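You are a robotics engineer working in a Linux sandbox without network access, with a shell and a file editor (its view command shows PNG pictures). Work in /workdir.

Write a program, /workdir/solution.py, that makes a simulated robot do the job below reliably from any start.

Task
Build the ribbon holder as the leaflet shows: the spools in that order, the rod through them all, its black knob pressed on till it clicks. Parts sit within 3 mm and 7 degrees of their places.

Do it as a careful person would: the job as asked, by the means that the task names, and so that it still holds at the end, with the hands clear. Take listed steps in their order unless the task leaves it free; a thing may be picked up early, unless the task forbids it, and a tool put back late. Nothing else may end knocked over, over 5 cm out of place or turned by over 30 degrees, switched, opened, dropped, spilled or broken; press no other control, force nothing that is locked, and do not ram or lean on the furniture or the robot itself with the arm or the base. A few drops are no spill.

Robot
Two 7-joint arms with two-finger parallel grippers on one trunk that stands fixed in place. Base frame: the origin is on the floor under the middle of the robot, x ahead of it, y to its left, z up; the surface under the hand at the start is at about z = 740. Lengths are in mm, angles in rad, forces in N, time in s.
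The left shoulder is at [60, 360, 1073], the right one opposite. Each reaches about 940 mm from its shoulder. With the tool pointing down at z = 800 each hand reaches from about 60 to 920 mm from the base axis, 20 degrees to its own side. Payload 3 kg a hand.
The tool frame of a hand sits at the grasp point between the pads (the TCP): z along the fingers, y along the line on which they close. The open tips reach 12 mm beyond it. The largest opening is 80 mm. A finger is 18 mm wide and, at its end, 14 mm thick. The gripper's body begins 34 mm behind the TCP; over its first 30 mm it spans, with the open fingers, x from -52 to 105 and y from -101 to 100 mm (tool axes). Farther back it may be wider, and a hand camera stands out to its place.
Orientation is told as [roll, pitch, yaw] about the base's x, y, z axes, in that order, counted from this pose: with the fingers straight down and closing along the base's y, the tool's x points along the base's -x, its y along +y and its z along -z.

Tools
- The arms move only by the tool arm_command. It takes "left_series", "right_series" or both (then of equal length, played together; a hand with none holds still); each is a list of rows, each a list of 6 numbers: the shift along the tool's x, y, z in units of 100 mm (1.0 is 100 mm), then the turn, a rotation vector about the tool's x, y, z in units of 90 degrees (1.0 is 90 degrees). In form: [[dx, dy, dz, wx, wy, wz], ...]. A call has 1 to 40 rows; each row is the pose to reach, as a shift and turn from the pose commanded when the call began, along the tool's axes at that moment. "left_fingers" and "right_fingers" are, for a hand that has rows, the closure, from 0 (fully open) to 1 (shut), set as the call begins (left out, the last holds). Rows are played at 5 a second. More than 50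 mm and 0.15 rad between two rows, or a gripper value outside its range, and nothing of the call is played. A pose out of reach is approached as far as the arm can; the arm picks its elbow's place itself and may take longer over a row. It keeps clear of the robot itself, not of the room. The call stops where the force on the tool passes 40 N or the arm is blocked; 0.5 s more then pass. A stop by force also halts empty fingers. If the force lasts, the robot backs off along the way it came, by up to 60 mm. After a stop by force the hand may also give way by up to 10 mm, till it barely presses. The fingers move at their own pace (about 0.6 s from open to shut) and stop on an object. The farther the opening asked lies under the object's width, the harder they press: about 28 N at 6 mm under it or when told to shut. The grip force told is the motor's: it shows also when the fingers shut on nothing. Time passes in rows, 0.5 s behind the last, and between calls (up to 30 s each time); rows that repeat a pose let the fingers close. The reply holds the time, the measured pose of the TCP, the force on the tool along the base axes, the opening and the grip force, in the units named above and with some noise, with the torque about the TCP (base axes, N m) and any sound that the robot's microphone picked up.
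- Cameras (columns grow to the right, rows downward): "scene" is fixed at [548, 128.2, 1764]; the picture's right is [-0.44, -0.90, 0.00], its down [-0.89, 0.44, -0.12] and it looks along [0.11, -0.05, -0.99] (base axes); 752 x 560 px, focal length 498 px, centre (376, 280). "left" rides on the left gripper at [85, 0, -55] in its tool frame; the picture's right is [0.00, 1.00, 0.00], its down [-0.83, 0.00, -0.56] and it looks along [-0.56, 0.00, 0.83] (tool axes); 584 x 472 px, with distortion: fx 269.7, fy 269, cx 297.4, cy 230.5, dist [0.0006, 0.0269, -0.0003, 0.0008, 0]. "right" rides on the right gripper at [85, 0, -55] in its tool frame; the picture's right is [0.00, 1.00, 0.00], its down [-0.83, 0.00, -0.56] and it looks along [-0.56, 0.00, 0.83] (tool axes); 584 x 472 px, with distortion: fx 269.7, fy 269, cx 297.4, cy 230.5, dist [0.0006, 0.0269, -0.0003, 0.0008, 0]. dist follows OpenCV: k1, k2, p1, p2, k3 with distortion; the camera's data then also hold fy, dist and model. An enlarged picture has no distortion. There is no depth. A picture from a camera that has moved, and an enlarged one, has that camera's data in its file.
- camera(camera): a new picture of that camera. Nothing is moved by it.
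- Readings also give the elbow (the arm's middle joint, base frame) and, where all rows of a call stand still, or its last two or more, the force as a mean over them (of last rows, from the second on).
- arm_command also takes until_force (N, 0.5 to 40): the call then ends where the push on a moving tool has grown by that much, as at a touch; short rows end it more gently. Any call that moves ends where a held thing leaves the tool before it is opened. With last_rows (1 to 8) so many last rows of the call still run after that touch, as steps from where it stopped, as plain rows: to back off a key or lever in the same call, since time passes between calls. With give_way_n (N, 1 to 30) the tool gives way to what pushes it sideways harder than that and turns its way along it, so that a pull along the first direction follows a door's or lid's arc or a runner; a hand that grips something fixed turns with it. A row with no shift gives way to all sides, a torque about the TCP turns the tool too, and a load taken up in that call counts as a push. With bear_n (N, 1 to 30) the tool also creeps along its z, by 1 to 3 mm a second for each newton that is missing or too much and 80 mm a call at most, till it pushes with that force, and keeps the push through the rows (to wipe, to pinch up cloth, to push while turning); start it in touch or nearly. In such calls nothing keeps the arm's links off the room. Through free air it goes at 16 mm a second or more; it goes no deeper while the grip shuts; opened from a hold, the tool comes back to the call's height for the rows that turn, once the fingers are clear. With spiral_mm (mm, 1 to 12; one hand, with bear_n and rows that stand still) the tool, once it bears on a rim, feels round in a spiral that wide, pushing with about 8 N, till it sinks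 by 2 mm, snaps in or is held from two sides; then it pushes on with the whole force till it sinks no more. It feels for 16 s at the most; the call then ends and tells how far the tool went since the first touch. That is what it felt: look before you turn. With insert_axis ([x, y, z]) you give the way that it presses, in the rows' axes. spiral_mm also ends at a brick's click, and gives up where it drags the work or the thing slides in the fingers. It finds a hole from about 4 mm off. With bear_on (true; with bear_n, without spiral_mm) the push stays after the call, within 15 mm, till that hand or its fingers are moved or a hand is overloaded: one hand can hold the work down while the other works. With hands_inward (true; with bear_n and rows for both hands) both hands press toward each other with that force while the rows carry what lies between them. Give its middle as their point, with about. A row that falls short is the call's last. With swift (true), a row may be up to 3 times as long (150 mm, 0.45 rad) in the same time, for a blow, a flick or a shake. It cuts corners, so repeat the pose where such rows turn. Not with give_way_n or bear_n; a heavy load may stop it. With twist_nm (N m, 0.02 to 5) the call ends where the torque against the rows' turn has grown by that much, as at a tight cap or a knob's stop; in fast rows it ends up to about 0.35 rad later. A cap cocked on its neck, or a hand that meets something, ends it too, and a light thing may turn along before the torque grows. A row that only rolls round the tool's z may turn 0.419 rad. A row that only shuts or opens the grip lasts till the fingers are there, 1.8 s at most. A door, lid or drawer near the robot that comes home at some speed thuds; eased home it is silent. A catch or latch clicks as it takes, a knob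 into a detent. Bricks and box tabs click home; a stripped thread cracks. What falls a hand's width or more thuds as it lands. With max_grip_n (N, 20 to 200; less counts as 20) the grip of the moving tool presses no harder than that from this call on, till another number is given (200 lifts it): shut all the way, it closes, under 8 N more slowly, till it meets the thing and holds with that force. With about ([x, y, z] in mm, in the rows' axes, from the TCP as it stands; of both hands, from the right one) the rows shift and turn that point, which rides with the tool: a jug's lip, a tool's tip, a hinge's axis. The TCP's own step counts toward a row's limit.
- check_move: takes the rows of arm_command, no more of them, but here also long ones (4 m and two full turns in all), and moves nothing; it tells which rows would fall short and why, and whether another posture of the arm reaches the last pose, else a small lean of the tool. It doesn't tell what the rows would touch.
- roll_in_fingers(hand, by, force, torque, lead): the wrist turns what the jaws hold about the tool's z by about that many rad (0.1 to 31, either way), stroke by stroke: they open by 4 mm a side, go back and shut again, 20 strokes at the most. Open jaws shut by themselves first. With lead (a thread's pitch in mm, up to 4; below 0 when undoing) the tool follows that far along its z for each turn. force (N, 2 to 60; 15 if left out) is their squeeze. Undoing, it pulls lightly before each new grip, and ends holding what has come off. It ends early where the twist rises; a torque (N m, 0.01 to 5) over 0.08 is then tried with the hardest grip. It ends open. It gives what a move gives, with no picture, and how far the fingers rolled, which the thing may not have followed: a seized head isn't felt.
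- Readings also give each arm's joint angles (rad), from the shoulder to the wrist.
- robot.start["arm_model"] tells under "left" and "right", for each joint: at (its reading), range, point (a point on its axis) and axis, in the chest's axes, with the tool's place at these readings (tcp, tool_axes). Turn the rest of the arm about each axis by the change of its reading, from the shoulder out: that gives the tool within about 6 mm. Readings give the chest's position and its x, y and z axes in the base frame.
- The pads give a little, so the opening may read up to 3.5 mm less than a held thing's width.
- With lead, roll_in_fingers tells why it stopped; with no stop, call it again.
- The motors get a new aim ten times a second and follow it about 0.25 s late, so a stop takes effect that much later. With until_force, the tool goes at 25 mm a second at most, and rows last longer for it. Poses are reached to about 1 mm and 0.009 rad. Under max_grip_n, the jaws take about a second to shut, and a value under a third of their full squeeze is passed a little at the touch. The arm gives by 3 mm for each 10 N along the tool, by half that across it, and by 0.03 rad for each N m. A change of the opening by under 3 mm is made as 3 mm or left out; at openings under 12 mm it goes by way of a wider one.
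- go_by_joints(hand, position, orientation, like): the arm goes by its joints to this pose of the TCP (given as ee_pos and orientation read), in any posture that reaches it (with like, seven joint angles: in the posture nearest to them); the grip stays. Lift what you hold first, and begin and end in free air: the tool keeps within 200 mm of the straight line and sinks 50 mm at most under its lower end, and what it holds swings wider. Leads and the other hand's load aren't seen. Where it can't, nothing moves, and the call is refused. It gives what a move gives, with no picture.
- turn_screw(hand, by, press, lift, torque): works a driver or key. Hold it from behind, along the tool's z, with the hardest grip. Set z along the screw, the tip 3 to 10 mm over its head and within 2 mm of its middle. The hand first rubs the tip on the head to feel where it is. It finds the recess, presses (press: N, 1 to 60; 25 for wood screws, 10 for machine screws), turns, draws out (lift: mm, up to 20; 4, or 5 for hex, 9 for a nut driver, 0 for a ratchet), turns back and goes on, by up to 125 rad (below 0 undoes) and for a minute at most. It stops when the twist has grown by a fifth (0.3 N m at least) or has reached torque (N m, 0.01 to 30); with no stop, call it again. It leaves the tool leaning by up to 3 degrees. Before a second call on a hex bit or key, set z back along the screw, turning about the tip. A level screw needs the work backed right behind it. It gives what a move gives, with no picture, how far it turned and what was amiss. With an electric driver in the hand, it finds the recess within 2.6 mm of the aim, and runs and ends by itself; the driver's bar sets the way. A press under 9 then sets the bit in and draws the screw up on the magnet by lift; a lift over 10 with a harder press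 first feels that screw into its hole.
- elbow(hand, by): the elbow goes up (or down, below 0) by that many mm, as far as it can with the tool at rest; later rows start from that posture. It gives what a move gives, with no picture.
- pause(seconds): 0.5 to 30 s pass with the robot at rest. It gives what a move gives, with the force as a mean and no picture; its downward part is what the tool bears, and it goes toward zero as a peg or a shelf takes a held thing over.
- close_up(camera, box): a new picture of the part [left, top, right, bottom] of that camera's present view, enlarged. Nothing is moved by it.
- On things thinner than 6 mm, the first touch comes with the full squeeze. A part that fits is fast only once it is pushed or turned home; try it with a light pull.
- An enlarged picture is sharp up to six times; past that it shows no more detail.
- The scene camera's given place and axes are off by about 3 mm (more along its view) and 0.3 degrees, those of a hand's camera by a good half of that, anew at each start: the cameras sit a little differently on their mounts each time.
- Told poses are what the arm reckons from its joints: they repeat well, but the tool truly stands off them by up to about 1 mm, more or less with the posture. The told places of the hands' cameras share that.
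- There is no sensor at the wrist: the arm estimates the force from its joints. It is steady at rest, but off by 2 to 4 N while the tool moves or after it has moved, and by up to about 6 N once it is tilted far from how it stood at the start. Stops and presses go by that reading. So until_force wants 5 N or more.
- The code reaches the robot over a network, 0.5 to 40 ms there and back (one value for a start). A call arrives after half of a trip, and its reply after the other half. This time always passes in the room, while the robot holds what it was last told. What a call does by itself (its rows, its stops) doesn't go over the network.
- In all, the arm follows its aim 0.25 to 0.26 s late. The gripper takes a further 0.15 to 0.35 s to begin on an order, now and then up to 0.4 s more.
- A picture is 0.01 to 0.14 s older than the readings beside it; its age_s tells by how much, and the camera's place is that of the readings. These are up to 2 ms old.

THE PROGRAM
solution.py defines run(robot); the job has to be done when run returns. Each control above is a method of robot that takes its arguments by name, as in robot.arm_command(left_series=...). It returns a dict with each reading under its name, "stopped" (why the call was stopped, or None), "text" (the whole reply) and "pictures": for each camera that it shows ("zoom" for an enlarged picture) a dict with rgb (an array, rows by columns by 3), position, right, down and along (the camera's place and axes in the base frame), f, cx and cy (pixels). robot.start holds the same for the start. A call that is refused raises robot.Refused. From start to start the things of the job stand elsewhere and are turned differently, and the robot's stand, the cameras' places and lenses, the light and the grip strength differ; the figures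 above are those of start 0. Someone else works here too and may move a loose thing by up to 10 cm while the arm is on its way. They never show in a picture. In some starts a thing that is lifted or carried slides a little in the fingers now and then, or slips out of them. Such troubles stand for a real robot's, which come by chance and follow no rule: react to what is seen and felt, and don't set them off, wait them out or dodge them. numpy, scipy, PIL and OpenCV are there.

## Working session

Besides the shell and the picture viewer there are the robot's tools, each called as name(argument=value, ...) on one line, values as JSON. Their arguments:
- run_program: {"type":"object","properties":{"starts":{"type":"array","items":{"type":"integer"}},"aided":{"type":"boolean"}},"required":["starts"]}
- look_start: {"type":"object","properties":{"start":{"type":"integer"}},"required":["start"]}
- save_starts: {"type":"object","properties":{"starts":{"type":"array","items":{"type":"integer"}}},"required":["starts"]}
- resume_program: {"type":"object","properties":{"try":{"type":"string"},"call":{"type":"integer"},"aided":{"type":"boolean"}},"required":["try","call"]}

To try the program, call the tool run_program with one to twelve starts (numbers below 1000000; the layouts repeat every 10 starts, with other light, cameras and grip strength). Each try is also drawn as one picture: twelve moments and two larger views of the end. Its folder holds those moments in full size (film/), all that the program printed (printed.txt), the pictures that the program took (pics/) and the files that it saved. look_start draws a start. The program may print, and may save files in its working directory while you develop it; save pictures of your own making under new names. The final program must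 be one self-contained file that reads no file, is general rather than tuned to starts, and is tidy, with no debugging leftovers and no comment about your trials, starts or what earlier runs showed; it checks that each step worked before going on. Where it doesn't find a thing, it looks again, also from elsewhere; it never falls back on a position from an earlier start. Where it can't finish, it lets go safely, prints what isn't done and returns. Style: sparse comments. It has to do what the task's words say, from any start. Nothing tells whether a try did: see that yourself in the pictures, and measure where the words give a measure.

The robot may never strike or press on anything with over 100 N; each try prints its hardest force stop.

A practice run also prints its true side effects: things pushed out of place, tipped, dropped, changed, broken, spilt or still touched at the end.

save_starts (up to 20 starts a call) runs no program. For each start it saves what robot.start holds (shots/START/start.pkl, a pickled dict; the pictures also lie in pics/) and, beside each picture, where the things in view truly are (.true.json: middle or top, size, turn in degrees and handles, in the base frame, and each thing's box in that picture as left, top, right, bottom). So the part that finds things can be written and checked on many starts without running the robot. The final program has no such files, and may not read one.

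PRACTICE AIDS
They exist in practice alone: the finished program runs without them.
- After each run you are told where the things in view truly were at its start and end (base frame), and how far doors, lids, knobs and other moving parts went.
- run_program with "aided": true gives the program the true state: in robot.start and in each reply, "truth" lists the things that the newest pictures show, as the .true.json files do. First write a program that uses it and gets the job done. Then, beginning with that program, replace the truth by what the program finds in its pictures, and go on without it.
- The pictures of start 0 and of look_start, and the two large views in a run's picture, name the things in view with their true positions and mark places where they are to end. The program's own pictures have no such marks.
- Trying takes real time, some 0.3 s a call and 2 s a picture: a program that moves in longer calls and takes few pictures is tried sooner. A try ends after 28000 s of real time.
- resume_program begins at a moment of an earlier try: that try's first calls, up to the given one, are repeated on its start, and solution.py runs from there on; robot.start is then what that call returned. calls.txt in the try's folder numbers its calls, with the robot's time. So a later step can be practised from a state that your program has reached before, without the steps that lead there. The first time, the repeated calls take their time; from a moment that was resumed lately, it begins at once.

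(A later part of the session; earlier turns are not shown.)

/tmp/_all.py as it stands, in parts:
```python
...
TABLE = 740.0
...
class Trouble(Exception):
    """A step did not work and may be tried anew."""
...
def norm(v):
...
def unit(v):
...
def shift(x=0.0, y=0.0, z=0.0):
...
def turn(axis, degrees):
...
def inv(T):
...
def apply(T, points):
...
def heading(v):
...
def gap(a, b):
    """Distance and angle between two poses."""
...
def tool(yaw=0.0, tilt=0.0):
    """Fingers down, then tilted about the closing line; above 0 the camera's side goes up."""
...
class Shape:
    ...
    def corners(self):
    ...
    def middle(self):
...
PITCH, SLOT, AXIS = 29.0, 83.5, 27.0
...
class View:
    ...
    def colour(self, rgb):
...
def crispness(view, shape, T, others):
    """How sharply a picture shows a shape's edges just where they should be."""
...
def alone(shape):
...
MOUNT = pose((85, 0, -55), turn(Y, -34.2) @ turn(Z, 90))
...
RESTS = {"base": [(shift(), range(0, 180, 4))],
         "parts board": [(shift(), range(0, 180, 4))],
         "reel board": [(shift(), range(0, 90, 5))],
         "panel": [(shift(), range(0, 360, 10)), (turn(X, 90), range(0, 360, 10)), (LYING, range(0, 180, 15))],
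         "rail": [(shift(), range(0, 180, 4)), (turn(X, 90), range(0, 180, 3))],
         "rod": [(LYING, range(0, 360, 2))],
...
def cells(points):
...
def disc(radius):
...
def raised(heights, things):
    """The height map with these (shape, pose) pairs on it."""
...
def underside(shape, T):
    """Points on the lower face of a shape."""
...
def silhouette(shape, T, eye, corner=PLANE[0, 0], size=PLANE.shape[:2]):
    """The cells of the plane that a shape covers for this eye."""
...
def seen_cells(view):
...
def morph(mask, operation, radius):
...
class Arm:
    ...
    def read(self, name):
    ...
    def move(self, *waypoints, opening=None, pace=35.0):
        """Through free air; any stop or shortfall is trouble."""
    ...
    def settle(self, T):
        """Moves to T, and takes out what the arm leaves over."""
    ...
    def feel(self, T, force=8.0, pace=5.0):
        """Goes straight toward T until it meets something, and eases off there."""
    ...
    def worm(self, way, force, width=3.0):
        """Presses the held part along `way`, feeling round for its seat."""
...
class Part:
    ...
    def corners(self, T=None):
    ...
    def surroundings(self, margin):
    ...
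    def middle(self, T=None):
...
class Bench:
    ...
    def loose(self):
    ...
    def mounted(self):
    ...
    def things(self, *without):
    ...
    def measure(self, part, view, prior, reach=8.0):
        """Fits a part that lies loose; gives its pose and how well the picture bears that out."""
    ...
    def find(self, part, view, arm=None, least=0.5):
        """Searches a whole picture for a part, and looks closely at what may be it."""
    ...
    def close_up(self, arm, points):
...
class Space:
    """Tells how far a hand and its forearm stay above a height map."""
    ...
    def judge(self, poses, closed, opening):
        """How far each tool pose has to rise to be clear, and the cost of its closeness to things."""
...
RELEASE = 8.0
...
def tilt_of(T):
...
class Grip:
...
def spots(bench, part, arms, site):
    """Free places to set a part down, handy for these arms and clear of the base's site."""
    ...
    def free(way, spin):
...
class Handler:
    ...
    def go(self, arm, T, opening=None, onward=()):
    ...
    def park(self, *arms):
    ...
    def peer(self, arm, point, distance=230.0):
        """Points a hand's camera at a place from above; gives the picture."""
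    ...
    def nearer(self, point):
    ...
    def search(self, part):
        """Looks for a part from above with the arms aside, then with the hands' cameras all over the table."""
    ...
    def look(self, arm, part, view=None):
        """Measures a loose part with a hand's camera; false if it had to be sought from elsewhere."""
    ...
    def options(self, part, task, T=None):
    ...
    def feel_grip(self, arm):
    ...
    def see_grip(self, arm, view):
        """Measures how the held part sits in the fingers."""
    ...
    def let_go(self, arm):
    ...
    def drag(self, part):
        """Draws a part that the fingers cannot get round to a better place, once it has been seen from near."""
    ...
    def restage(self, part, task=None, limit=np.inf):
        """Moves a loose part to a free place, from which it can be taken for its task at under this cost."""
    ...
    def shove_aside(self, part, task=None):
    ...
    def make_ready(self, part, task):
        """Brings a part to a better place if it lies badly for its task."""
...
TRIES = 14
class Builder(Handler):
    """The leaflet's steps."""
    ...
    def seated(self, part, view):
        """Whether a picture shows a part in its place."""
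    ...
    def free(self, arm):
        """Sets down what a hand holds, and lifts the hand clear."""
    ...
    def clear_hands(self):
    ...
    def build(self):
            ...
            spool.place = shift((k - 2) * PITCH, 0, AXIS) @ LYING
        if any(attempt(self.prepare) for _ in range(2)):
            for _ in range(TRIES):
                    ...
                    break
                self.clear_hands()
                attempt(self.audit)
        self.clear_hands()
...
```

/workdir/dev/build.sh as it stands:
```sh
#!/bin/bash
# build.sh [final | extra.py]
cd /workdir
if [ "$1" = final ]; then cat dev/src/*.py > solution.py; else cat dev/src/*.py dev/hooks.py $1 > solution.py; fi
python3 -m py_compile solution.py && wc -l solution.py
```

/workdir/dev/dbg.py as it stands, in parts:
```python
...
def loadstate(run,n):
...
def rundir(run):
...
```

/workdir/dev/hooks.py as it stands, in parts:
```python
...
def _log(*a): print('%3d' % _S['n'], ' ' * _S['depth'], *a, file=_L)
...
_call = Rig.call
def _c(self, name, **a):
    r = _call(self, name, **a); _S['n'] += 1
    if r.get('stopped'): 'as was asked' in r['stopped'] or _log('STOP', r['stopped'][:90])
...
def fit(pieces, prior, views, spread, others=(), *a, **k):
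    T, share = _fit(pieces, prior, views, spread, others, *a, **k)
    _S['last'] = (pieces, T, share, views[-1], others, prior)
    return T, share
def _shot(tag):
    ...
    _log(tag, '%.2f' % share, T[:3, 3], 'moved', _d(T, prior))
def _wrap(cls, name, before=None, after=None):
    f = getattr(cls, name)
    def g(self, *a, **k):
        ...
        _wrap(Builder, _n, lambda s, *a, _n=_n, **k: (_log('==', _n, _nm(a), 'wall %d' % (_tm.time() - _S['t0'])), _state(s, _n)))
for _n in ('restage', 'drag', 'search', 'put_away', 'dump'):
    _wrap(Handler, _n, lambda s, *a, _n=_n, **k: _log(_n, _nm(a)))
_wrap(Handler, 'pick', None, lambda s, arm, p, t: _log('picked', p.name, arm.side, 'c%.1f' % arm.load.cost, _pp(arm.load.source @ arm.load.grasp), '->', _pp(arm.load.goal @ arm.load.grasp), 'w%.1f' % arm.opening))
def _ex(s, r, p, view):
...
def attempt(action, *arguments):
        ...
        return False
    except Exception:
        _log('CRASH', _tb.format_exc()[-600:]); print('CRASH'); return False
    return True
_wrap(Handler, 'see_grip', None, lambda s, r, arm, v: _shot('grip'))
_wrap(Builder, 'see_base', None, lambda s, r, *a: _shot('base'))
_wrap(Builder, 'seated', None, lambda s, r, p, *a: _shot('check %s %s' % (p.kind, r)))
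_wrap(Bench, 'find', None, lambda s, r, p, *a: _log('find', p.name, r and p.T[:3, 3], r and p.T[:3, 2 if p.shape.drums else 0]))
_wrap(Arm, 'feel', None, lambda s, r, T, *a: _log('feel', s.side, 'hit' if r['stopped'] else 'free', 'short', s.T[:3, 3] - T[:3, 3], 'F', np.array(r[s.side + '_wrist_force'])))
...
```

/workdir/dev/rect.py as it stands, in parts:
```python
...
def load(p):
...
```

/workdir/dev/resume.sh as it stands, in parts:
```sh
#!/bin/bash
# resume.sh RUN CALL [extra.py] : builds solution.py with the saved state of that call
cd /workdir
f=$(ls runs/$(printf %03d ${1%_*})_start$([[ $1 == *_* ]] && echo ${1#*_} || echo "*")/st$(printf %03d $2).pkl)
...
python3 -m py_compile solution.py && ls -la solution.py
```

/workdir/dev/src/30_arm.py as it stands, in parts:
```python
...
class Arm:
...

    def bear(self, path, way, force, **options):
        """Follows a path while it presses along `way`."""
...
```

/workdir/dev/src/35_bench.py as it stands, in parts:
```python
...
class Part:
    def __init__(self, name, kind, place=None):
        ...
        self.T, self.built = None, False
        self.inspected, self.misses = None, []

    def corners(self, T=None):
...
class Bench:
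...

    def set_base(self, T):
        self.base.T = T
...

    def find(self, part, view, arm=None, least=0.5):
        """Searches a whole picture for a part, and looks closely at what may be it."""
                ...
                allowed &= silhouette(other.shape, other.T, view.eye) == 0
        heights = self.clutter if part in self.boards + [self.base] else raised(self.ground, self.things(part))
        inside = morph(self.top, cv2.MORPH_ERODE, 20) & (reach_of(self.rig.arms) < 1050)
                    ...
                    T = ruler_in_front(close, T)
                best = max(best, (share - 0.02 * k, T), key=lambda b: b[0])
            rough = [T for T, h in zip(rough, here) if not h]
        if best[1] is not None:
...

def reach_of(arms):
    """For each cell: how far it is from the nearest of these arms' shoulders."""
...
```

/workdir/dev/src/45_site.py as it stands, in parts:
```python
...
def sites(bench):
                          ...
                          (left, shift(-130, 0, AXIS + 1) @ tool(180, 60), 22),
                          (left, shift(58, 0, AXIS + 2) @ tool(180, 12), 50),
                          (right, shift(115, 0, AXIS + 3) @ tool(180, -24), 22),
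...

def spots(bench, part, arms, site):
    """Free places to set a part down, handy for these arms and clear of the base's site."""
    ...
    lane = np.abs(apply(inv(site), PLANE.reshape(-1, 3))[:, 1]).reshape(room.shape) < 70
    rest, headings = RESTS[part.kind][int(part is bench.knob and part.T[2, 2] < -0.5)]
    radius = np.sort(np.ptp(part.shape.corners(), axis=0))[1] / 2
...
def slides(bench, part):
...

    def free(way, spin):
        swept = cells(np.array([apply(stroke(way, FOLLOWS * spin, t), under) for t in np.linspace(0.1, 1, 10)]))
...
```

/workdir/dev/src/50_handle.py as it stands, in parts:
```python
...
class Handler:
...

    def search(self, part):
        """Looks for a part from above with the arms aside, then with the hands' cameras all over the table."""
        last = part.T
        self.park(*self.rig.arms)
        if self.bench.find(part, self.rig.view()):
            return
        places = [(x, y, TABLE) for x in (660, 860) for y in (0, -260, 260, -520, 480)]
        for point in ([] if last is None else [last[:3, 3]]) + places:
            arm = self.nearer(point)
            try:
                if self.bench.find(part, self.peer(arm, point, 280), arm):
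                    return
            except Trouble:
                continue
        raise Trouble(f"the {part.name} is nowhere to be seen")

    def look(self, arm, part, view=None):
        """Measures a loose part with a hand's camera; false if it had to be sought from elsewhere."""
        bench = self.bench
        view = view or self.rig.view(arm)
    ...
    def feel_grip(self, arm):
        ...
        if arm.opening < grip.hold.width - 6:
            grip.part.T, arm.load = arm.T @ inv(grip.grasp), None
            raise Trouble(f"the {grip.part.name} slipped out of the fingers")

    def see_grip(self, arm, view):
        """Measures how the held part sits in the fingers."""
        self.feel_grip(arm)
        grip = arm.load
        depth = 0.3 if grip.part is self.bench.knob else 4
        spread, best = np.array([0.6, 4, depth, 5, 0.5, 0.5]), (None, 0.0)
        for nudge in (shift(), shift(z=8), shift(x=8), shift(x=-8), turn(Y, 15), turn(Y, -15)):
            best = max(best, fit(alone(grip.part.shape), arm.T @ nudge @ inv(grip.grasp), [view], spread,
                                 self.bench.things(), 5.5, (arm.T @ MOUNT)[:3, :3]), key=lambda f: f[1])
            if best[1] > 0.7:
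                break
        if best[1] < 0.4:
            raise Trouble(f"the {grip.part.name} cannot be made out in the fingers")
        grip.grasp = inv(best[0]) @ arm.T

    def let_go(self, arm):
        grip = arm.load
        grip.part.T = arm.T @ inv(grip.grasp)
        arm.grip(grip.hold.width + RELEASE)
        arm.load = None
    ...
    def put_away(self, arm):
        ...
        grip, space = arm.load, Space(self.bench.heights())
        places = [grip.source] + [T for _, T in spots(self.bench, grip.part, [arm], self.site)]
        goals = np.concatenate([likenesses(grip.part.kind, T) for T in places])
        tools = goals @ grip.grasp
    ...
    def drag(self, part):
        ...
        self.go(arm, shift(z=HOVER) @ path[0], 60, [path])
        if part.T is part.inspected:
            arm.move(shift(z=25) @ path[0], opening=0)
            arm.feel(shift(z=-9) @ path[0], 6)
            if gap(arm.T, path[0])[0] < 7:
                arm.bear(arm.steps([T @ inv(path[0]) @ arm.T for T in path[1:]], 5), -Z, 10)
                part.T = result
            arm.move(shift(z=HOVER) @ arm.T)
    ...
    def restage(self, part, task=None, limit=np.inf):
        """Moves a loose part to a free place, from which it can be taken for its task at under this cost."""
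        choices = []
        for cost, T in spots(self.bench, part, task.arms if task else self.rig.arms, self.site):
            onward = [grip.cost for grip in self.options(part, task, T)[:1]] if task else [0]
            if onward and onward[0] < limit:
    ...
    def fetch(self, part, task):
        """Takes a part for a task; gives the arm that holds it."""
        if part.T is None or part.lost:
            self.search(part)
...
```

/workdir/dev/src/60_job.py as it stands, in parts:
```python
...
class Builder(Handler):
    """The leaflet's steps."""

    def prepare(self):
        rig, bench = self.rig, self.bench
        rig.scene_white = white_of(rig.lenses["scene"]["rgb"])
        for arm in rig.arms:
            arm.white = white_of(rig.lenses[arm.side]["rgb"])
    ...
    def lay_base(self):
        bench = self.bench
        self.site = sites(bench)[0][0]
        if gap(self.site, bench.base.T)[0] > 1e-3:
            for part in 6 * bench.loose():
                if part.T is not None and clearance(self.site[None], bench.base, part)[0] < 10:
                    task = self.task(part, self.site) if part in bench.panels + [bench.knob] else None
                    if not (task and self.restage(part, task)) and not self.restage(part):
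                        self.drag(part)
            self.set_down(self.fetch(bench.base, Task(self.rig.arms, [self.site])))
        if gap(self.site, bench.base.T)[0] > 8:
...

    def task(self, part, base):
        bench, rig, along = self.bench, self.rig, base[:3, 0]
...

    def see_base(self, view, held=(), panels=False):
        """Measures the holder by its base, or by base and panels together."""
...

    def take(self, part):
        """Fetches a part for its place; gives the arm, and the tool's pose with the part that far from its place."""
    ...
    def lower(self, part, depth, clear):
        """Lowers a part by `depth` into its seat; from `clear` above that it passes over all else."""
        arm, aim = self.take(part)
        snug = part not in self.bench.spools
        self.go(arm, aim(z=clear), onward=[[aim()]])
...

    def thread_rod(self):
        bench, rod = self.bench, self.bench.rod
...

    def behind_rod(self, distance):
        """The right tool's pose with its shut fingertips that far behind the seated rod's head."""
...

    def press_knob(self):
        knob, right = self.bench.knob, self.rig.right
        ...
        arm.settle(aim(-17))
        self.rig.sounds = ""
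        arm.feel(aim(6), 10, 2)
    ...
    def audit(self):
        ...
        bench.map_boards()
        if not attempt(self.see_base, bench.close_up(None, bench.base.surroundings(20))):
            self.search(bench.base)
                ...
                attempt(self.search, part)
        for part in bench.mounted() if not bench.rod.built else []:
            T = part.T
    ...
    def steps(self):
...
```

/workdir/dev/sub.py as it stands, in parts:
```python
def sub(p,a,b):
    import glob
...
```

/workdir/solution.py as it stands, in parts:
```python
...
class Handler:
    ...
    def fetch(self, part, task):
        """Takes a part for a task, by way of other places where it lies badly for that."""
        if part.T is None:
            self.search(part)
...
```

View /tmp/a.png

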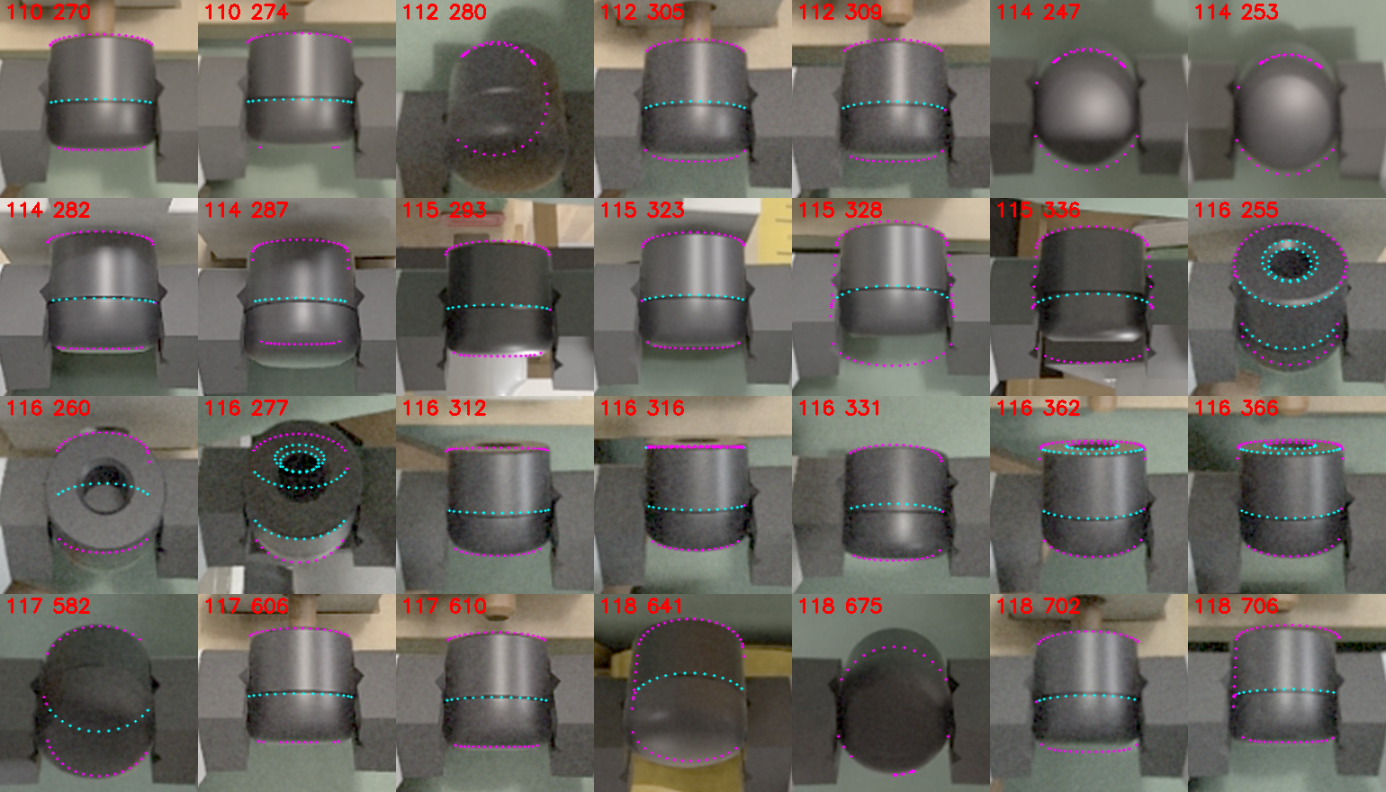

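```bash
cd /workdir && cat > /tmp/e.py <<'EOF'
exec(open('dev/sub.py').read())
sub('50','if part.T is None or part.lost:','if part.T is None:')
sub('35','''        self.inspected, self.misses = None, []
''','''        self.inspected, self.dropped_at, self.misses = None, None, []
''')
sub('35','''    def set_base(self, T):''','''    def on_top_of(self, part):
        top = raised(0 * self.ground, [(part.shape, part.T)])
        return [p for p in self.loose() if p.T is not None and p.middle()[2] > part.middle()[2] + 4
                and np.sum(cv2.erode(top, disc(2))[cells(underside(p.shape, p.T))] > 0) > 5]

    def set_base(self, T):''')
cut('35','    def find(self, part','        heights = self.clutter if','''    def find(self, part, view, arm=None, least=0.5, apart=True):
        """Searches a whole picture for a part, and looks closely at what may be it.

        With `apart`, it is not sought on top of things of its own colour.
        """
        allowed = self.top & seen_cells(view) & ~morph(self.clutter > TABLE, cv2.MORPH_DILATE, 4)
        alike = [p for p in self.boards + self.parts if p is not part and p.T is not None
                 and (p.shape.colours[0] == part.shape.colours[0] or (part is self.rod and p is self.rail))]
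        for other in alike if apart else []:
            allowed &= silhouette(other.shape, other.T, view.eye) == 0
''')
sub('35','''                best = max(best, (share - 0.02 * k, T), key=lambda b: b[0])
''','''                if not any(p.kind == part.kind and norm(p.corners() - part.corners(T))[:8].min() < 0 for p in alike):
                    best = max(best, (share - 0.02 * k, T), key=lambda b: b[0])
''')
sub('35','''if not any(p.kind == part.kind and norm(p.corners() - part.corners(T))[:8].min() < 0 for p in alike):''',
'''if not any(p.kind == part.kind and same_outline(p, T) for p in alike):''')
sub('35','''def reach_of(''','''def same_outline(part, T):
    """Whether a part at T would cover the same patch of the table as it does now."""
    return norm(part.corners(T)[:, None, :2] - part.corners()[:, :2]).min(1).max() < 6


def reach_of(''')
cut('50','    def search(self','    def look(','''    def search(self, part):
        """Looks for a part from above with the arms aside, then with the hands' cameras all over the table."""
        bench = self.bench

        def found(view, arm=None):
            return bench.find(part, view, arm) or bench.find(part, view, arm, 0.7, False)

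        places = [T[:3, 3] * (X + Y) + TABLE * Z for T in (part.T, part.dropped_at) if T is not None][:1]
        self.park(*self.rig.arms)
        if found(self.rig.view()):
            return
        for point in places + [(x, y, TABLE) for x in (660, 860) for y in (0, -260, 260, -520, 480)]:
            arm = self.nearer(point)
            with suppress(Trouble):
                if found(self.peer(arm, point, 280), arm):
                    return
        raise Trouble(f"the {part.name} is nowhere to be seen")

''')
sub('50','grip.part.T, arm.load = arm.T @ inv(grip.grasp), None','grip.part.T, grip.part.dropped_at, arm.load = None, arm.T, None')
cut('50','    def see_grip(','    def let_go(','''    def see_grip(self, arm, view):
        """Measures how the held part sits in the fingers; a large change has to show clearly."""
        self.feel_grip(arm)
        grip, others, found = arm.load, self.bench.things(), []
        shape, dark = grip.part.shape, grip.part is self.bench.knob
        spread = np.array([0.6, 4, 0.3, 1.5, 0.5, 0.5] if dark else [0.6, 4, 4, 5, 0.5, 0.5])
        turns = [turn(Y, way * degrees) for degrees in (13, 30, 50, 70) for way in (1, -1)]
        for k, nudge in enumerate([shift(), shift(z=8), shift(x=8), shift(x=-8)] + turns):
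            T, share = fit(alone(shape), arm.T @ nudge @ inv(grip.grasp), [view], spread, others, 5.5,
                           (arm.T @ MOUNT)[:3, :3])
            found.append((crispness(view, shape, T, others) + 0.3 * share - (k > 0) * (0.04 + k / 120), T, share))
            if share > 0.75 and k == 0 and not dark:
                break
        _, T, share = max(found, key=lambda f: f[0])
        if share < 0.4:
            raise Trouble(f"the {grip.part.name} cannot be made out in the fingers")
        grip.grasp = inv(T) @ arm.T

''')
sub('50','''        places = [grip.source] + [T for _, T in spots(self.bench, grip.part, [arm], self.site)]
''','''        places = [grip.source] + [T for rest in RESTS[grip.part.kind][:1 + (grip.part is self.bench.knob)]
                                  for _, T in spots(self.bench, grip.part, [arm], self.site, rest)]
''')
sub('50','''        choices = []
        for cost, T in spots(self.bench, part, task.arms if task else self.rig.arms, self.site):
''','''        choices, upside_down = [], part is self.bench.knob and part.T[2, 2] < -0.5
        rest = RESTS[part.kind][int(upside_down)]
        for cost, T in spots(self.bench, part, task.arms if task else self.rig.arms, self.site, rest):
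''')
sub('45','def spots(bench, part, arms, site):','def spots(bench, part, arms, site, resting):')
sub('45','rest, headings = RESTS[part.kind][int(part is bench.knob and part.T[2, 2] < -0.5)]','rest, headings = resting')
sub('50','''        if part.T is part.inspected:
            arm.move(shift(z=25) @ path[0], opening=0)
            arm.feel(shift(z=-9) @ path[0], 6)
            if gap(arm.T, path[0])[0] < 7:
''','''        if part.T is part.inspected:
            part.misses.append(path[0])
            arm.move(shift(z=25) @ path[0], opening=0)
            arm.touch(path[0], -Z, 9)
            if gap(arm.T, path[0])[0] < 7:
''')
sub('30','''    def bear(self''','''    def touch(self, T, way, beyond, force=6.0, pace=5.0):
        """Feels along `way` for something expected at T; gives how far short of T it was met."""
        for _ in range(3):
            self.feel(shift(*way * beyond) @ T, force, pace)
            if (T - self.T)[:3, 3] @ way < 3:
                break
        return (T - self.T)[:3, 3] @ way

    def bear(self''')
sub('45','''                          (left, shift(58''','''                          (left, shift(-106, 0, AXIS + 7) @ tool(180, 45), 16),
                          (left, shift(58''')

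# the job
sub('60','''    """The leaflet's steps."""
''','''    """The leaflet's steps."""

    def __init__(self, rig, bench):
        super().__init__(rig, bench)
        self.gathered = []
''')
sub('60','''                    task = self.task(part, self.site) if part in bench.panels + [bench.knob] else None
                    if not (task and self.restage(part, task)) and not self.restage(part):
                        self.drag(part)
''','''                    task = self.task(part, self.site) if part in bench.panels + [bench.knob] else None
                    with suppress(NoGrip):
                        self.shove_aside(part, task)
''')
sub('60','''    def task(self''','''    def reach(self, part):
        return 0 if part.T is None else reach_of(self.rig.arms)[cells(part.T[:3, 3])]

    def gather(self):
        """Brings far parts nearer while the arms can still reach over the holder."""
        before = {}
        for part, _ in self.steps()[1:]:
            task = self.task(part, self.bench.base.T)
            task.goals = [T for T in task.goals if all(gap(T, U)[0] > 1 for U in before.values())]
            task.before = dict(before)
            if before and self.reach(part) > 740 and self.gathered.count(part) < 2:
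                self.gathered.append(part)
                self.make_ready(part, task)
            grips = self.options(part, task) if len(task.goals) > 1 and part.T is not None else []
            before[part] = grips[0].goal if grips else task.goals[0]

    def task(self''')
cut('60','    def see_base(','    def take(','''    def see_base(self, view, held=(), panels=False, end_on=False):
        """Measures the holder by its base, or by base and panels together; seen end on, only across its length."""
        bench, best = self.bench, (0.0, None)
        firm = [p for p in bench.panels if p.built and panels]
        T = bench.base.T
        prior = shift(T[0, 3], T[1, 3], TABLE + 11) @ turn(Z, heading(T[:3, 0]))
        spread = np.array([1, 5, 1.5, 0.1, 0.1, 0.05] if end_on else [5, 5, 1.5, 0.1, 0.1, 3])
        nudges = [shift(), shift(y=9), shift(y=-9)]
        if not end_on:
            nudges += [turn(Z, 6), turn(Z, -6)] + [shift(x) for x in (-11, 11, -22, 22, -33, 33)]
        for T in (prior @ nudge for nudge in nudges):
            others = bench.things(bench.base, *bench.mounted()) + list(held)
            others += [(p.shape, T @ p.place) for p in bench.mounted() if p not in firm]
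            T, share = fit(alone(bench.base.shape) + [(p.shape, p.place) for p in firm], T, [view], spread, others,
                           5.5, prior[:3, :3])
            best = max(best, (share, T), key=lambda b: b[0])
            if share > 0.82:
                break
        if best[0] < 0.62:
            raise Trouble("the base is not where it was")
        bench.set_base(best[1])

    def sight(self, arm, points=None):
        """Measures the held part and the holder in one picture."""
        bench, view, part = self.bench, self.rig.view(arm, points), arm.load.part
        self.see_grip(arm, view)
        self.see_base(view, [(part.shape, arm.T @ inv(arm.load.grasp))], part not in bench.spools, part is bench.rod)

''')
sub('60','''        arm, aim = self.take(part)
        snug =''','''        if not self.bench.mounted():
            self.gather()
        arm, aim = self.take(part)
        snug =''')
cut('60','    def thread_rod(','    def behind_rod(','''    def backstop(self, back=0.0, up=0.0):
        """The left tool's pose with a fingertip on each side of the hole that the rod comes out of."""
        return self.bench.base.T @ shift(-SLOT - 7.5 - back, 0, AXIS + 5 + up) @ tool(180, 45) @ shift(-9, 0, -12)

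    def brace(self):
        """Measures the holder from above and backs it with the left hand, as a light push would slide it."""
        left = self.rig.left
        self.go(left, self.backstop(20, 70), 16, [[self.backstop(20), self.backstop()]])
        self.see_base(self.rig.view(left), panels=True)
        left.move(self.backstop(20, 70), self.backstop(12), pace=20)
        left.move(self.backstop(), pace=4)

    def thread_rod(self):
        bench, rod, left = self.bench, self.bench.rod, self.rig.left
        arm, aim = self.take(rod)
        self.go(arm, aim(215, 0, 25), onward=[[aim(205), aim(17)]])
        for _ in range(3):
            self.brace()
            self.sight(arm)
            arm.move(aim(210), pace=15)
            for _ in range(2):
                self.sight(arm, apply(bench.base.T, [(SLOT, -50, -10), (SLOT, 50, 90)]))
                arm.settle(aim(200))
            inward = -bench.base.T[:3, 0]
            for _ in range(3):
                arm.feel(shift(*(aim(17) - arm.T)[:3, 3] @ inward * inward) @ arm.T, 8)
                self.feel_grip(arm)
                if (aim(17) - arm.T)[:3, 3] @ inward < 4:
                    return self.push_rod_home()
                arm.worm(inward, 9, 2)
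            arm.move(shift(*(aim(215) - arm.T)[:3, 3] @ inward * inward) @ arm.T, pace=15)
            left.move(self.backstop(20), pace=10)
        raise Trouble("the rod does not go through")

    def push_rod_home(self):
        bench, (left, right) = self.bench, self.rig.arms
        self.let_go(right)
        right.move(self.behind_rod(32))
        right.grip(0)
        short = right.touch(self.behind_rod(0), -bench.base.T[:3, 0], 7, 7, 3)
        right.move(self.behind_rod(short + 15), shift(z=70) @ self.behind_rod(short + 15))
        left.move(self.backstop(22), self.backstop(22, 70), pace=15)
        bench.rod.T = bench.base.T @ shift(max(short, 0)) @ bench.rod.place
        if short > 2.5:
            raise Trouble("the rod does not go home")
        bench.rod.built = True
        self.see_base(self.rig.view(left), panels=True)

''')
cut('60','    def press_knob(','        self.rig.sounds = ""','''    def gauge_knob(self, arm, aim):
        """Sets the knob on the rod's tip from above, as the camera cannot tell how deep it sits in the fingers."""
        arm.move(aim(-4, 0, 26))
        lower = arm.touch(aim(-4, 0, 15), -Z, 8, 5, 1.5)
        if abs(lower) > 6:
            raise Trouble("the knob does not meet the rod's tip")
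        ray = unit(arm.T[:3, 3] - (arm.T @ MOUNT)[:3, 3])
        arm.load.grasp = inv(shift(*-lower * ray / min(ray[2], -0.5)) @ arm.T @ inv(arm.load.grasp)) @ arm.T
        arm.move(aim(-4, 0, 20), aim(-20, 0, 20), aim(-20), pace=15)

    def sight_knob(self, arm, aim):
        self.sight(arm)
        if not 12 < tilt_of(turn(Z, 180) @ inv(self.bench.base.T) @ aim()) < 70:
            raise Trouble("the knob has turned in the fingers")

    def press_knob(self):
        knob, right = self.bench.knob, self.rig.right
        arm, aim = self.take(knob)
        self.go(arm, aim(-25, 0, 30), onward=[[aim(-22), aim()]])
        self.sight_knob(arm, aim)
        self.go(right, self.behind_rod(25), 0)
        right.feel(self.behind_rod(-2), 6, 3)
        self.sight_knob(arm, aim)
        self.gauge_knob(arm, aim)
        self.sight_knob(arm, aim)
        arm.settle(aim(-17))
''')
sub('60','tilt_of(turn(Z, 180) @ inv(self.bench.base.T) @ aim())','tilt_of(aim())')
cut('60','        if not attempt(self.see_base, bench.close_up(None','        for part in bench.mounted() if','''        if bench.base.T is None or not attempt(self.see_base, bench.close_up(None, bench.base.surroundings(40))):
            self.search(bench.base)
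            bench.set_base(bench.base.T)
            attempt(self.see_base, bench.close_up(None, bench.base.surroundings(40)))
        if bench.base.built and not bench.mounted():
            bench.base.built = gap(self.site, bench.base.T)[0] < 15
        for part in sorted(bench.loose(), key=lambda p: p.T is not None):
            if part.T is None or bench.measure(part, whole, part.T, 5.5)[1] < 0.6:
                attempt(self.search, part)
''')
sub('60','''        bench = self.bench
        return ([(bench.base, self.lay_base)]
                + [(panel, lambda p=panel: self.lower(p, 12, 40)) for panel in bench.panels]
''','''        bench = self.bench
        panels = sorted(bench.panels, key=self.reach, reverse=True)
        return ([(bench.base, self.lay_base)]
                + [(panel, lambda p=panel: self.lower(p, 12, 40)) for panel in panels]
''')
sub('hooks.py',"lambda s, r, p, *a: _log('find'","lambda s, r, p, *a, **k: _log('find'")
sub('hooks.py',"lambda s, r, *a: _shot('base')","lambda s, r, *a, **k: _shot('base')")
sub('hooks.py',"('restage', 'drag', 'search', 'put_away', 'dump'):","('restage', 'drag', 'search', 'put_away', 'dump', 'shove_aside'):")
EOF
python3 /tmp/e.py; dev/build.sh; grep -n "def lay_base" -A22 dev/src/60_job.py
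```

```text
2186 solution.py
42:    def lay_base(self):
43-        bench = self.bench
44-        self.site = sites(bench)[0][0]
45-        if gap(self.site, bench.base.T)[0] > 1e-3:
46-            for part in 6 * bench.loose():
47-                if part.T is not None and clearance(self.site[None], bench.base, part)[0] < 10:
48-                    task = self.task(part, self.site) if part in bench.panels + [bench.knob] else None
49-                    with suppress(NoGrip):
50-                        self.shove_aside(part, task)
51-            self.set_down(self.fetch(bench.base, Task(self.rig.arms, [self.site])))
52-        if gap(self.site, bench.base.T)[0] > 8:
53-            raise Trouble("the base did not come to lie at its place")
54-        bench.base.built = True
55-
56-    def reach(self, part):
57-        return 0 if part.T is None else reach_of(self.rig.arms)[cells(part.T[:3, 3])]
58-
59-    def gather(self):
60-        """Brings far parts nearer while the arms can still reach over the holder."""
61-        before = {}
62-        for part, _ in self.steps()[1:]:
63-            task = self.task(part, self.bench.base.T)
64-            task.goals = [T for T in task.goals if all(gap(T, U)[0] > 1 for U in before.values())]
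```

```bash
cd /workdir && cat > /tmp/e.py <<'EOF'
exec(open('dev/sub.py').read())
sub('60','12 < tilt_of(aim()) < 70','22 < tilt_of(aim()) < 70')
cut('60','        if any(attempt(self.prepare)','        self.clear_hands()\n        undone','''        tries = TRIES if any(attempt(self.prepare) for _ in range(2)) else 0
        while tries and not all(part.built for part in bench.parts):
            if not attempt(next(step for part, step in self.steps() if not part.built)):
                tries -= 1
                self.clear_hands()
                attempt(self.audit)
''')
sub('hooks.py',"""    _S['last'] = (pieces, T, share, views[-1], others, prior)
""","""    _S['last'] = (pieces, T, share, views[-1], others, prior); _S['fits'] = _S.get('fits', [])[-15:] + [_S['last']]
""")
sub('hooks.py',"def _wrap(cls,","""def _best(tag, T):
    fs = [f for f in _S['fits'] if f[3] is _S['last'][3] and f[0][0][0] is _S['last'][0][0][0]]
    k = min(range(len(fs)), key=lambda k: gap(fs[k][1], T)[0] + gap(fs[k][1], T)[1])
    _S['last'] = fs[k][:5] + (fs[0][5],); _shot(tag + ('#%d' % k if k else ''))
def _wrap(cls,""")
sub('hooks.py',"lambda s, r, arm, v: _shot('grip')","lambda s, r, arm, v: _best('grip', arm.T @ inv(arm.load.grasp))")
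sub('hooks.py',"lambda s, r, *a, **k: _shot('base')","lambda s, r, *a, **k: _best('base', s.bench.base.T)")
sub('hooks.py',"_wrap(Handler, 'pick', None,","""_wrap(Builder, 'gather', lambda s: _log('gather'))
_wrap(Arm, 'touch', None, lambda s, r, *a: _log('touch', s.side, '%.1f' % r))
_wrap(Handler, 'pick', None,""")
EOF
python3 /tmp/e.py
cat > /tmp/t.py <<'EOF'
exec(open('dev/dbg.py').read())
import re
for s in range(110,120):
    run='32_%d'%s; L=open(rundir(run)+'/log.txt').read(); n=int(re.search(r'(\d+) +== lower first',L)[1])
    B,b,rig=loadstate(run,n)
    if any(p.T is None for p in b.parts): continue
    out=[]
    def mr(part,task):
        t=time.time(); c=[g.cost for g in B.options(part,task)[:1]]; task.before={}; c0=[g.cost for g in B.options(part,task)[:1]]
        out.append('%s r%d %s/%s'%(part.name[:6],B.reach(part),np.round(c,1),np.round(c0,1)))
    B.make_ready=mr; t=time.time(); B.gather(); print(s,b.base.T[:2,3].round(),'%.0fs'%(time.time()-t),' | '.join(out))
EOF
python3 /tmp/t.py; dev/resume.sh 32_115 247
```

```text
110 [689.  71.] 1s red sp r744 [1.6]/[0.6] | knob r877 []/[]
111 [ 629. -109.] 1s red sp r798 [3.4]/[2.4] | green  r761 [2.8]/[0.6] | pink s r778 [3.6]/[1.4]
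112 [690. -70.] 1s red sp r779 [2.7]/[1.3] | green  r749 [4.2]/[0.7] | pink s r762 [7.1]/[2.5]
113 [712.  20.] 1s red sp r744 [1.6]/[0.6]
114 [620.   0.] 1s red sp r759 [2.3]/[0.6] | pink s r747 [2.3]/[0.6] | knob r879 []/[]
115 [630. -20.] 1s red sp r767 [2.6]/[0.7] | green  r744 [2.5]/[0.6] | pink s r754 [2.5]/[0.6]
116 [699. -71.] 1s red sp r781 [3.1]/[1.5] | green  r751 [5.7]/[0.9] | pink s r764 [8.2]/[3.1]
117 [630. -19.] 1s red sp r765 [1.8]/[0.7] | green  r743 [2.5]/[0.6] | pink s r752 [2.5]/[0.6] | knob r755 []/[]
118 [630. -60.] 1s red sp r780 [2.6]/[1.3] | green  r749 [2.5]/[0.6] | pink s r763 [2.7]/[0.6]
119 [ 630. -120.] 1s red sp r797 [3.4]/[2.5] | green  r761 [2.8]/[0.6] | pink s r777 [3.8]/[1.5]
-rw-r--r-- 1 agent agent 2638563 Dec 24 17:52 solution.py
```

resume_program(try="032_start115", call=247)

```text
start 115: the program ran to its end; ended at 3744 s after 1698 calls; force stops 3, the hardest at 47 N; side effects: ribbon rod on the floor; picture: runs/033_start115/film.png
truly, at the start (base frame, mm): ribbon holder base middle [783.0, -45.0, 751.0], turned 48.0 degrees; satin ribbon spool middle [795.0, 148.0, 771.0], turned 38.0 degrees; satin ribbon spool middle [705.0, 231.0, 771.0], turned 38.0 degrees; satin ribbon spool middle [795.0, 258.0, 771.0], turned 38.0 degrees; satin ribbon spool middle [705.0, 175.0, 771.0], turned 38.0 degrees; satin ribbon spool middle [795.0, 203.0, 771.0], turned 38.0 degrees; end panel middle [608.0, -25.0, 746.0], turned 131.0 degrees; end panel middle [757.0, -229.0, 754.0], turned -14.0 degrees; spool rod middle [769.0, -379.0, 764.0], turned -90.0 degrees; top rail middle [741.0, -309.0, 754.0], turned 0.0 degrees; rod knob middle [645.0, -196.0, 758.0], turned 44.0 degrees; reel board middle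 [750.0, 203.0, 747.0], turned -90.0 degrees; holder parts board middle [768.0, -304.0, 752.0], turned -90.0 degrees
truly, at the end (base frame, mm): ribbon holder base middle [586.0, 102.0, 750.0], turned -166.0 degrees; satin ribbon spool middle [642.0, 116.0, 778.0], turned 103.0 degrees; satin ribbon spool middle [614.0, 109.0, 777.0], turned 103.0 degrees; satin ribbon spool middle [586.0, 102.0, 777.0], turned 103.0 degrees; satin ribbon spool middle [557.0, 96.0, 776.0], turned 103.0 degrees; satin ribbon spool middle [525.0, 47.0, 771.0], turned -176.0 degrees; end panel middle [667.0, 122.0, 796.0], turned -180.0 degrees; end panel middle [554.0, -117.0, 746.0], turned 138.0 degrees; spool rod middle [443.0, -265.0, 8.0], turned -78.0 degrees; top rail middle [741.0, -309.0, 754.0], turned 0.0 degrees; rod knob middle [713.0, 80.0, 751.0], turned -30.0 degrees
the right arm fell short
Not in place: knob, top rail
```

```bash
cd /workdir; sed 's/  */ /g' runs/033_start115/log.txt | cut -c1-135 | head -75
```

```text
247 == thread_rod wall 515
253 look rod 0.96 [ 672.4 -379.2 763.9] moved [ 0. 0.8 -0.2] [0. 0.1 0.2]
255 feel right free short [ 0.2 0.1 -0. ] F [0.7 0.4 1.7]
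257 picked rod right c3.2 [ 671.6 -381.3 771.9] y0.0 t-21.7 -> [ 630.2 -116.8 785.1] y90.2 t-22.0 w20.4
262 base 0.90 [630.5 -18.1 749.1] moved [ 0.4 -0.7 -1.9] [-0. 0. -0.]
265 grip 0.95 [ 631.3 -331.9 800.9] moved [ 0.2 -0.4 -0.4] [-1.1 0. 0.1]
265 base 0.93 [630.1 -18.3 750.8] moved [-0.3 -0.2 -0.2] [-0. -0. -0.]
267 grip 0.98 [ 629.9 -326.7 778.1] moved [-0.1 0.4 -0.2] [ 1.3 0. -0.2]
267 base 0.92 [630. -18.3 750.6] moved [-0.1 0. -0.4] [0.1 0. 0. ]
271 grip 0.98 [ 629.7 -316.5 777.4] moved [-0.1 1.3 -0.2] [ 0. -0. 0.]
271 base 0.89 [630.1 -18.7 750.5] moved [ 0.1 -0.4 -0.5] [ 0. 0. -0.]
275 feel right hit short [-1.3 -5.4 0.7] F [ 2.6 -2.3 0.3]
276 worm [0.6 5.5 0.4] [-0.5 0.8 -0.1] F [-0.1 -7.5 -0.9]
277 feel right free short [ 0.2 -0. -0.5] F [ 0.1 -7.6 -0.8]
281 feel right hit short [ 0. -29.9 0.4] F [2.3 0. 1.7]
282 feel right hit short [ 0. -28.1 0.5] F [2.1 0.4 0.6]
283 feel right hit short [ 0.6 -27.4 0.3] F [ 1.4 -2.4 0.4]
283 touch right 20.4
285 TROUBLE in thread_rod the rod does not go home
285 == clear_hands wall 692
293 base 0.93 [630.5 -12.6 751.5] moved [0.4 6.2 0.5] [ 0. -0.1 -0.4]
294 find first panel False False
295 find second panel [623. -97.2 827.5] [-0.4 0.1 0.9]
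296 find red spool [627.8 45. 787.6] [ 0. -1. -0.]
297 find yellow spool [627.9 15.7 787.6] [-0. -1. -0.]
298 find green spool [627.4 -12.7 787.6] [-0. -1. -0.]
299 find blue spool [627.1 -41.5 787.6] [-0. -1. 0.]
300 find pink spool [626.9 -70.2 787.6] [-0. -1. 0.]
300 == lower second panel wall 742
304 look panel 0.77 [627.1 -96.4 798.3] moved [ 4.1 0.8 -29.2] [ 3.3 28.5 -1.4]
308 look panel 0.83 [629.2 -96.5 795.7] moved [ 2.1 -0.1 -2.6] [ 1.2 -2.4 -0.1]
310 feel right free short [ 0.1 0.9 -0.6] F [1.4 0.8 1. ]
312 picked second panel right c0.0 [629.3 -96.1 812.1] y89.7 t-3.2 -> [629.9 -95.3 812.9] y89.7 t-2.0 w47.4
315 grip 0.82 [630.1 -94.7 835.3] moved [ 0.1 0.7 -0.8] [-1.5 -0.3 0. ]
315 base 0.80 [629.4 -12.3 750.3] moved [-1.1 0.3 -0.7] [ 0. -0. -0.]
317 feel right free short [-0.4 -0.7 0. ] F [ 0.3 0.9 -0.4]
318 grip 0.83 [628.3 -96.5 815.3] moved [-0. -0. -0.] [ 0. -0. 0.]
318 base 0.83 [629.6 -12.4 750.2] moved [ 0.2 -0.1 -0.8] [0. 0. 0.1]
322 feel right hit short [ 0.7 0.3 17.6] F [ 2.2 -0.6 0.4]
323 worm [ -0.5 0.2 -10.8] [-0. -0. 0.1] F [ 2. -2.2 9.5]
324 grip 0.93 [629.3 -95.8 795.2] moved [-0. -0.4 0.2] [-1.3 0.2 0. ]
328 base 0.92 [630.4 -14.1 750.3] moved [ 0.9 -1.7 -0.7] [-0. -0. -0.3]
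328 check panel True 0.94 [629.4 -97.7 795.4] moved [-0.2 -0.2 0. ] [0.9 0.1 0.3]
328 == thread_rod wall 849
332 look rod 0.83 [ 628.9 -139. 779.5] moved [-0.6 -1.9 0.8] [ 0.6 -0. -0.8]
334 feel right free short [ 0.2 -1. -0.5] F [ 1.4 -0.3 0.3]
337 picked rod right c5.1 [ 628.8 -144.3 784. ] y89.1 t-24.4 -> [ 629.3 -117.9 781.7] y89.2 t-26.0 w20.7
342 base 0.91 [630.5 -13.2 750.3] moved [ 0. 0.8 -0.7] [-0.1 0. 0.3]
345 grip 0.93 [ 627.1 -328.2 802. ] moved [ 0. -0.7 -0.9] [-0.4 0. 0. ]
345 base 0.95 [630.3 -13.6 750.7] moved [-0.2 -0.3 -0.3] [0. 0. 0.]
347 grip 0.90 [ 628.3 -322.2 777. ] moved [0. 0.4 0.1] [-0.1 0. -0. ]
347 base 0.90 [630.4 -13.5 750.5] moved [ 0.1 0.1 -0.5] [0. 0. 0.]
351 grip 0.90 [ 629.4 -311.2 777.1] moved [0. 0.4 0. ] [ 0. -0. -0.]
351 base 0.89 [630.5 -13.5 750.5] moved [ 0.1 -0. -0.5] [ 0. 0. -0.]
355 feel right hit short [ -1.1 -167.6 -0.2] F [ 2. -0.6 -0.2]
356 STOP stopped in row 5 (right hand): it sank and bears again, or is held from two sides; the com
356 worm [0.3 8.8 0.3] [-0.7 0.8 0.1] F [ 2.1 -3.4 0. ]
357 feel right hit short [ -0.7 -152.7 0.6] F [ 0. -0.8 0.1]
358 worm [-4.8 80.2 -0.7] [-1.6 1.9 6.9] F [1. 0.4 0.6]
359 feel right free short [ 0.3 -1.1 1.3] F [-0.2 -5.1 1.9]
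361 SOUND heard: thud
363 feel right free short [-0.4 -0.2 0.6] F [0.9 0. 1.6]
363 touch right -6.8
366 base#5 0.90 [632.5 0.1 750.2] moved [ 2. 13.7 -0.8] [-0. 0. 0.2]
366 == press_knob wall 995
373 look knob 0.91 [ 646.2 -177.9 751. ] moved [ 0.5 18.3 -7.1] [-66.7 -70.9 -66.7]
378 look knob 0.90 [ 645.3 -177.4 751. ] moved [-0.9 0.4 -0. ] [0. 0. 0.7]
380 feel left free short [-1.3 0.2 -1.5] F [-0.1 1.1 0.7]
382 picked knob left c14.5 [ 645. -174.2 754.5] y94.4 t17.6 -> [632.6 103.9 780.7] y90.0 t17.6 w20.7
385 grip 0.93 [632.4 124.8 807.1] moved [-0.1 -1.2 -0.4] [0.9 0. 0. ]
385 base 0.78 [632.8 0.7 749.7] moved [ 0.3 0.6 -1.3] [-0. 0. -0.1]
385 TROUBLE in press_knob the knob has turned in the fingers
385 == clear_hands wall 1037
387 put_away left
390 grip 0.94 [712.5 79.4 782.5] moved [ 0. 0. -0.1] [ 0.4 -0.2 -0. ]
```

```bash
cd /workdir && cat > /tmp/e.py <<'EOF'
exec(open('dev/sub.py').read())
cut('60','    def thread_rod(','    def push_rod_home(','''    def thread_rod(self):
        bench = self.bench
        arm, aim = self.take(bench.rod)
        self.go(arm, aim(215, 0, 25), onward=[[aim(205), aim(15)]])
        for _ in range(3):
            self.brace()
            self.sight(arm)
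            arm.move(aim(210), pace=15)
            for _ in range(2):
                self.sight(arm, apply(bench.base.T, [(SLOT, -50, -10), (SLOT, 50, 90)]))
                arm.settle(aim(200))
            if self.feed_rod(arm, aim):
                return self.push_rod_home()
            arm.move(aim(215), pace=15)
            self.rig.left.move(self.backstop(20), pace=10)
        raise Trouble("the rod does not go through")

    def feed_rod(self, arm, aim):
        """Pushes the rod in; where its tip catches, swings it a little about the first hole and pushes again."""
        hole, out = self.bench.base.T @ shift(SLOT, 0, AXIS), 192
        for up, aside in ((0, 0), (1, 0), (-1, 0), (0, 1), (0, -1), (2, 0), (-2, 0), (1.5, 1.5), (1.5, -1.5)):
            swing = hole @ turn(Y, 1.2 * up) @ turn(Z, 1.2 * aside) @ inv(hole)
            arm.settle(swing @ aim(out + 8))
            arm.feel(swing @ aim(15), 7)
            self.feel_grip(arm)
            out = (arm.T - aim())[:3, 3] @ hole[:3, 0]
            if not 17.5 < out < 170:
                break
            arm.move(swing @ aim(out + 8), pace=8)
        return out <= 17.5

''')
sub('60','-SLOT - 7.5 - back','-SLOT - 6.5 - back')
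sub('60','''        if not 22 < tilt_of(aim()) < 70:
''','''        holder = Space(raised(self.bench.ground, [(p.shape, p.T) for p in self.bench.panels]))
        if tilt_of(aim()) > 72 or holder.judge(aim()[None], 22, 22 + RELEASE)[0] > 3:
''')
cut('60','        for part in bench.mounted() if not bench.rod.built','    def free(','''        close = bench.close_up(None, bench.base.surroundings(40))
        for part in bench.mounted() if not bench.rod.built else []:
            T = part.T
            gone = not self.seated(part, close) and bench.find(part, whole, least=0.7)
            if gone and norm((part.T - T)[:2, 3]) > 20:
                part.built = False
            else:
                part.T = T

''')
sub('hooks.py',"def _c(self, name, **a):\n","LIMIT = 2400\ndef _c(self, name, **a):\n    if _tm.time() - _S['t0'] > LIMIT: raise KeyboardInterrupt\n")
sub('hooks.py',"    except Exception:\n        _log(_tb.format_exc()[-500:])","    except KeyboardInterrupt: print('DEV STOP')\n    except Exception:\n        _log(_tb.format_exc()[-500:])")
EOF
python3 /tmp/e.py; cat > dev/only_rod.py <<'EOF'
LIMIT = 600
def _stop(self, *a): raise KeyboardInterrupt
Builder.press_knob = _stop
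EOF
dev/resume.sh 32_115 247 dev/only_rod.py; python3 dev/mont.py /tmp/a.png 3 0.8 runs/033_start115/f262.jpg runs/033_start115/f265.jpg runs/033_start115/f271.jpg
```

```text
-rw-r--r-- 1 agent agent 2639421 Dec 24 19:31 solution.py
```

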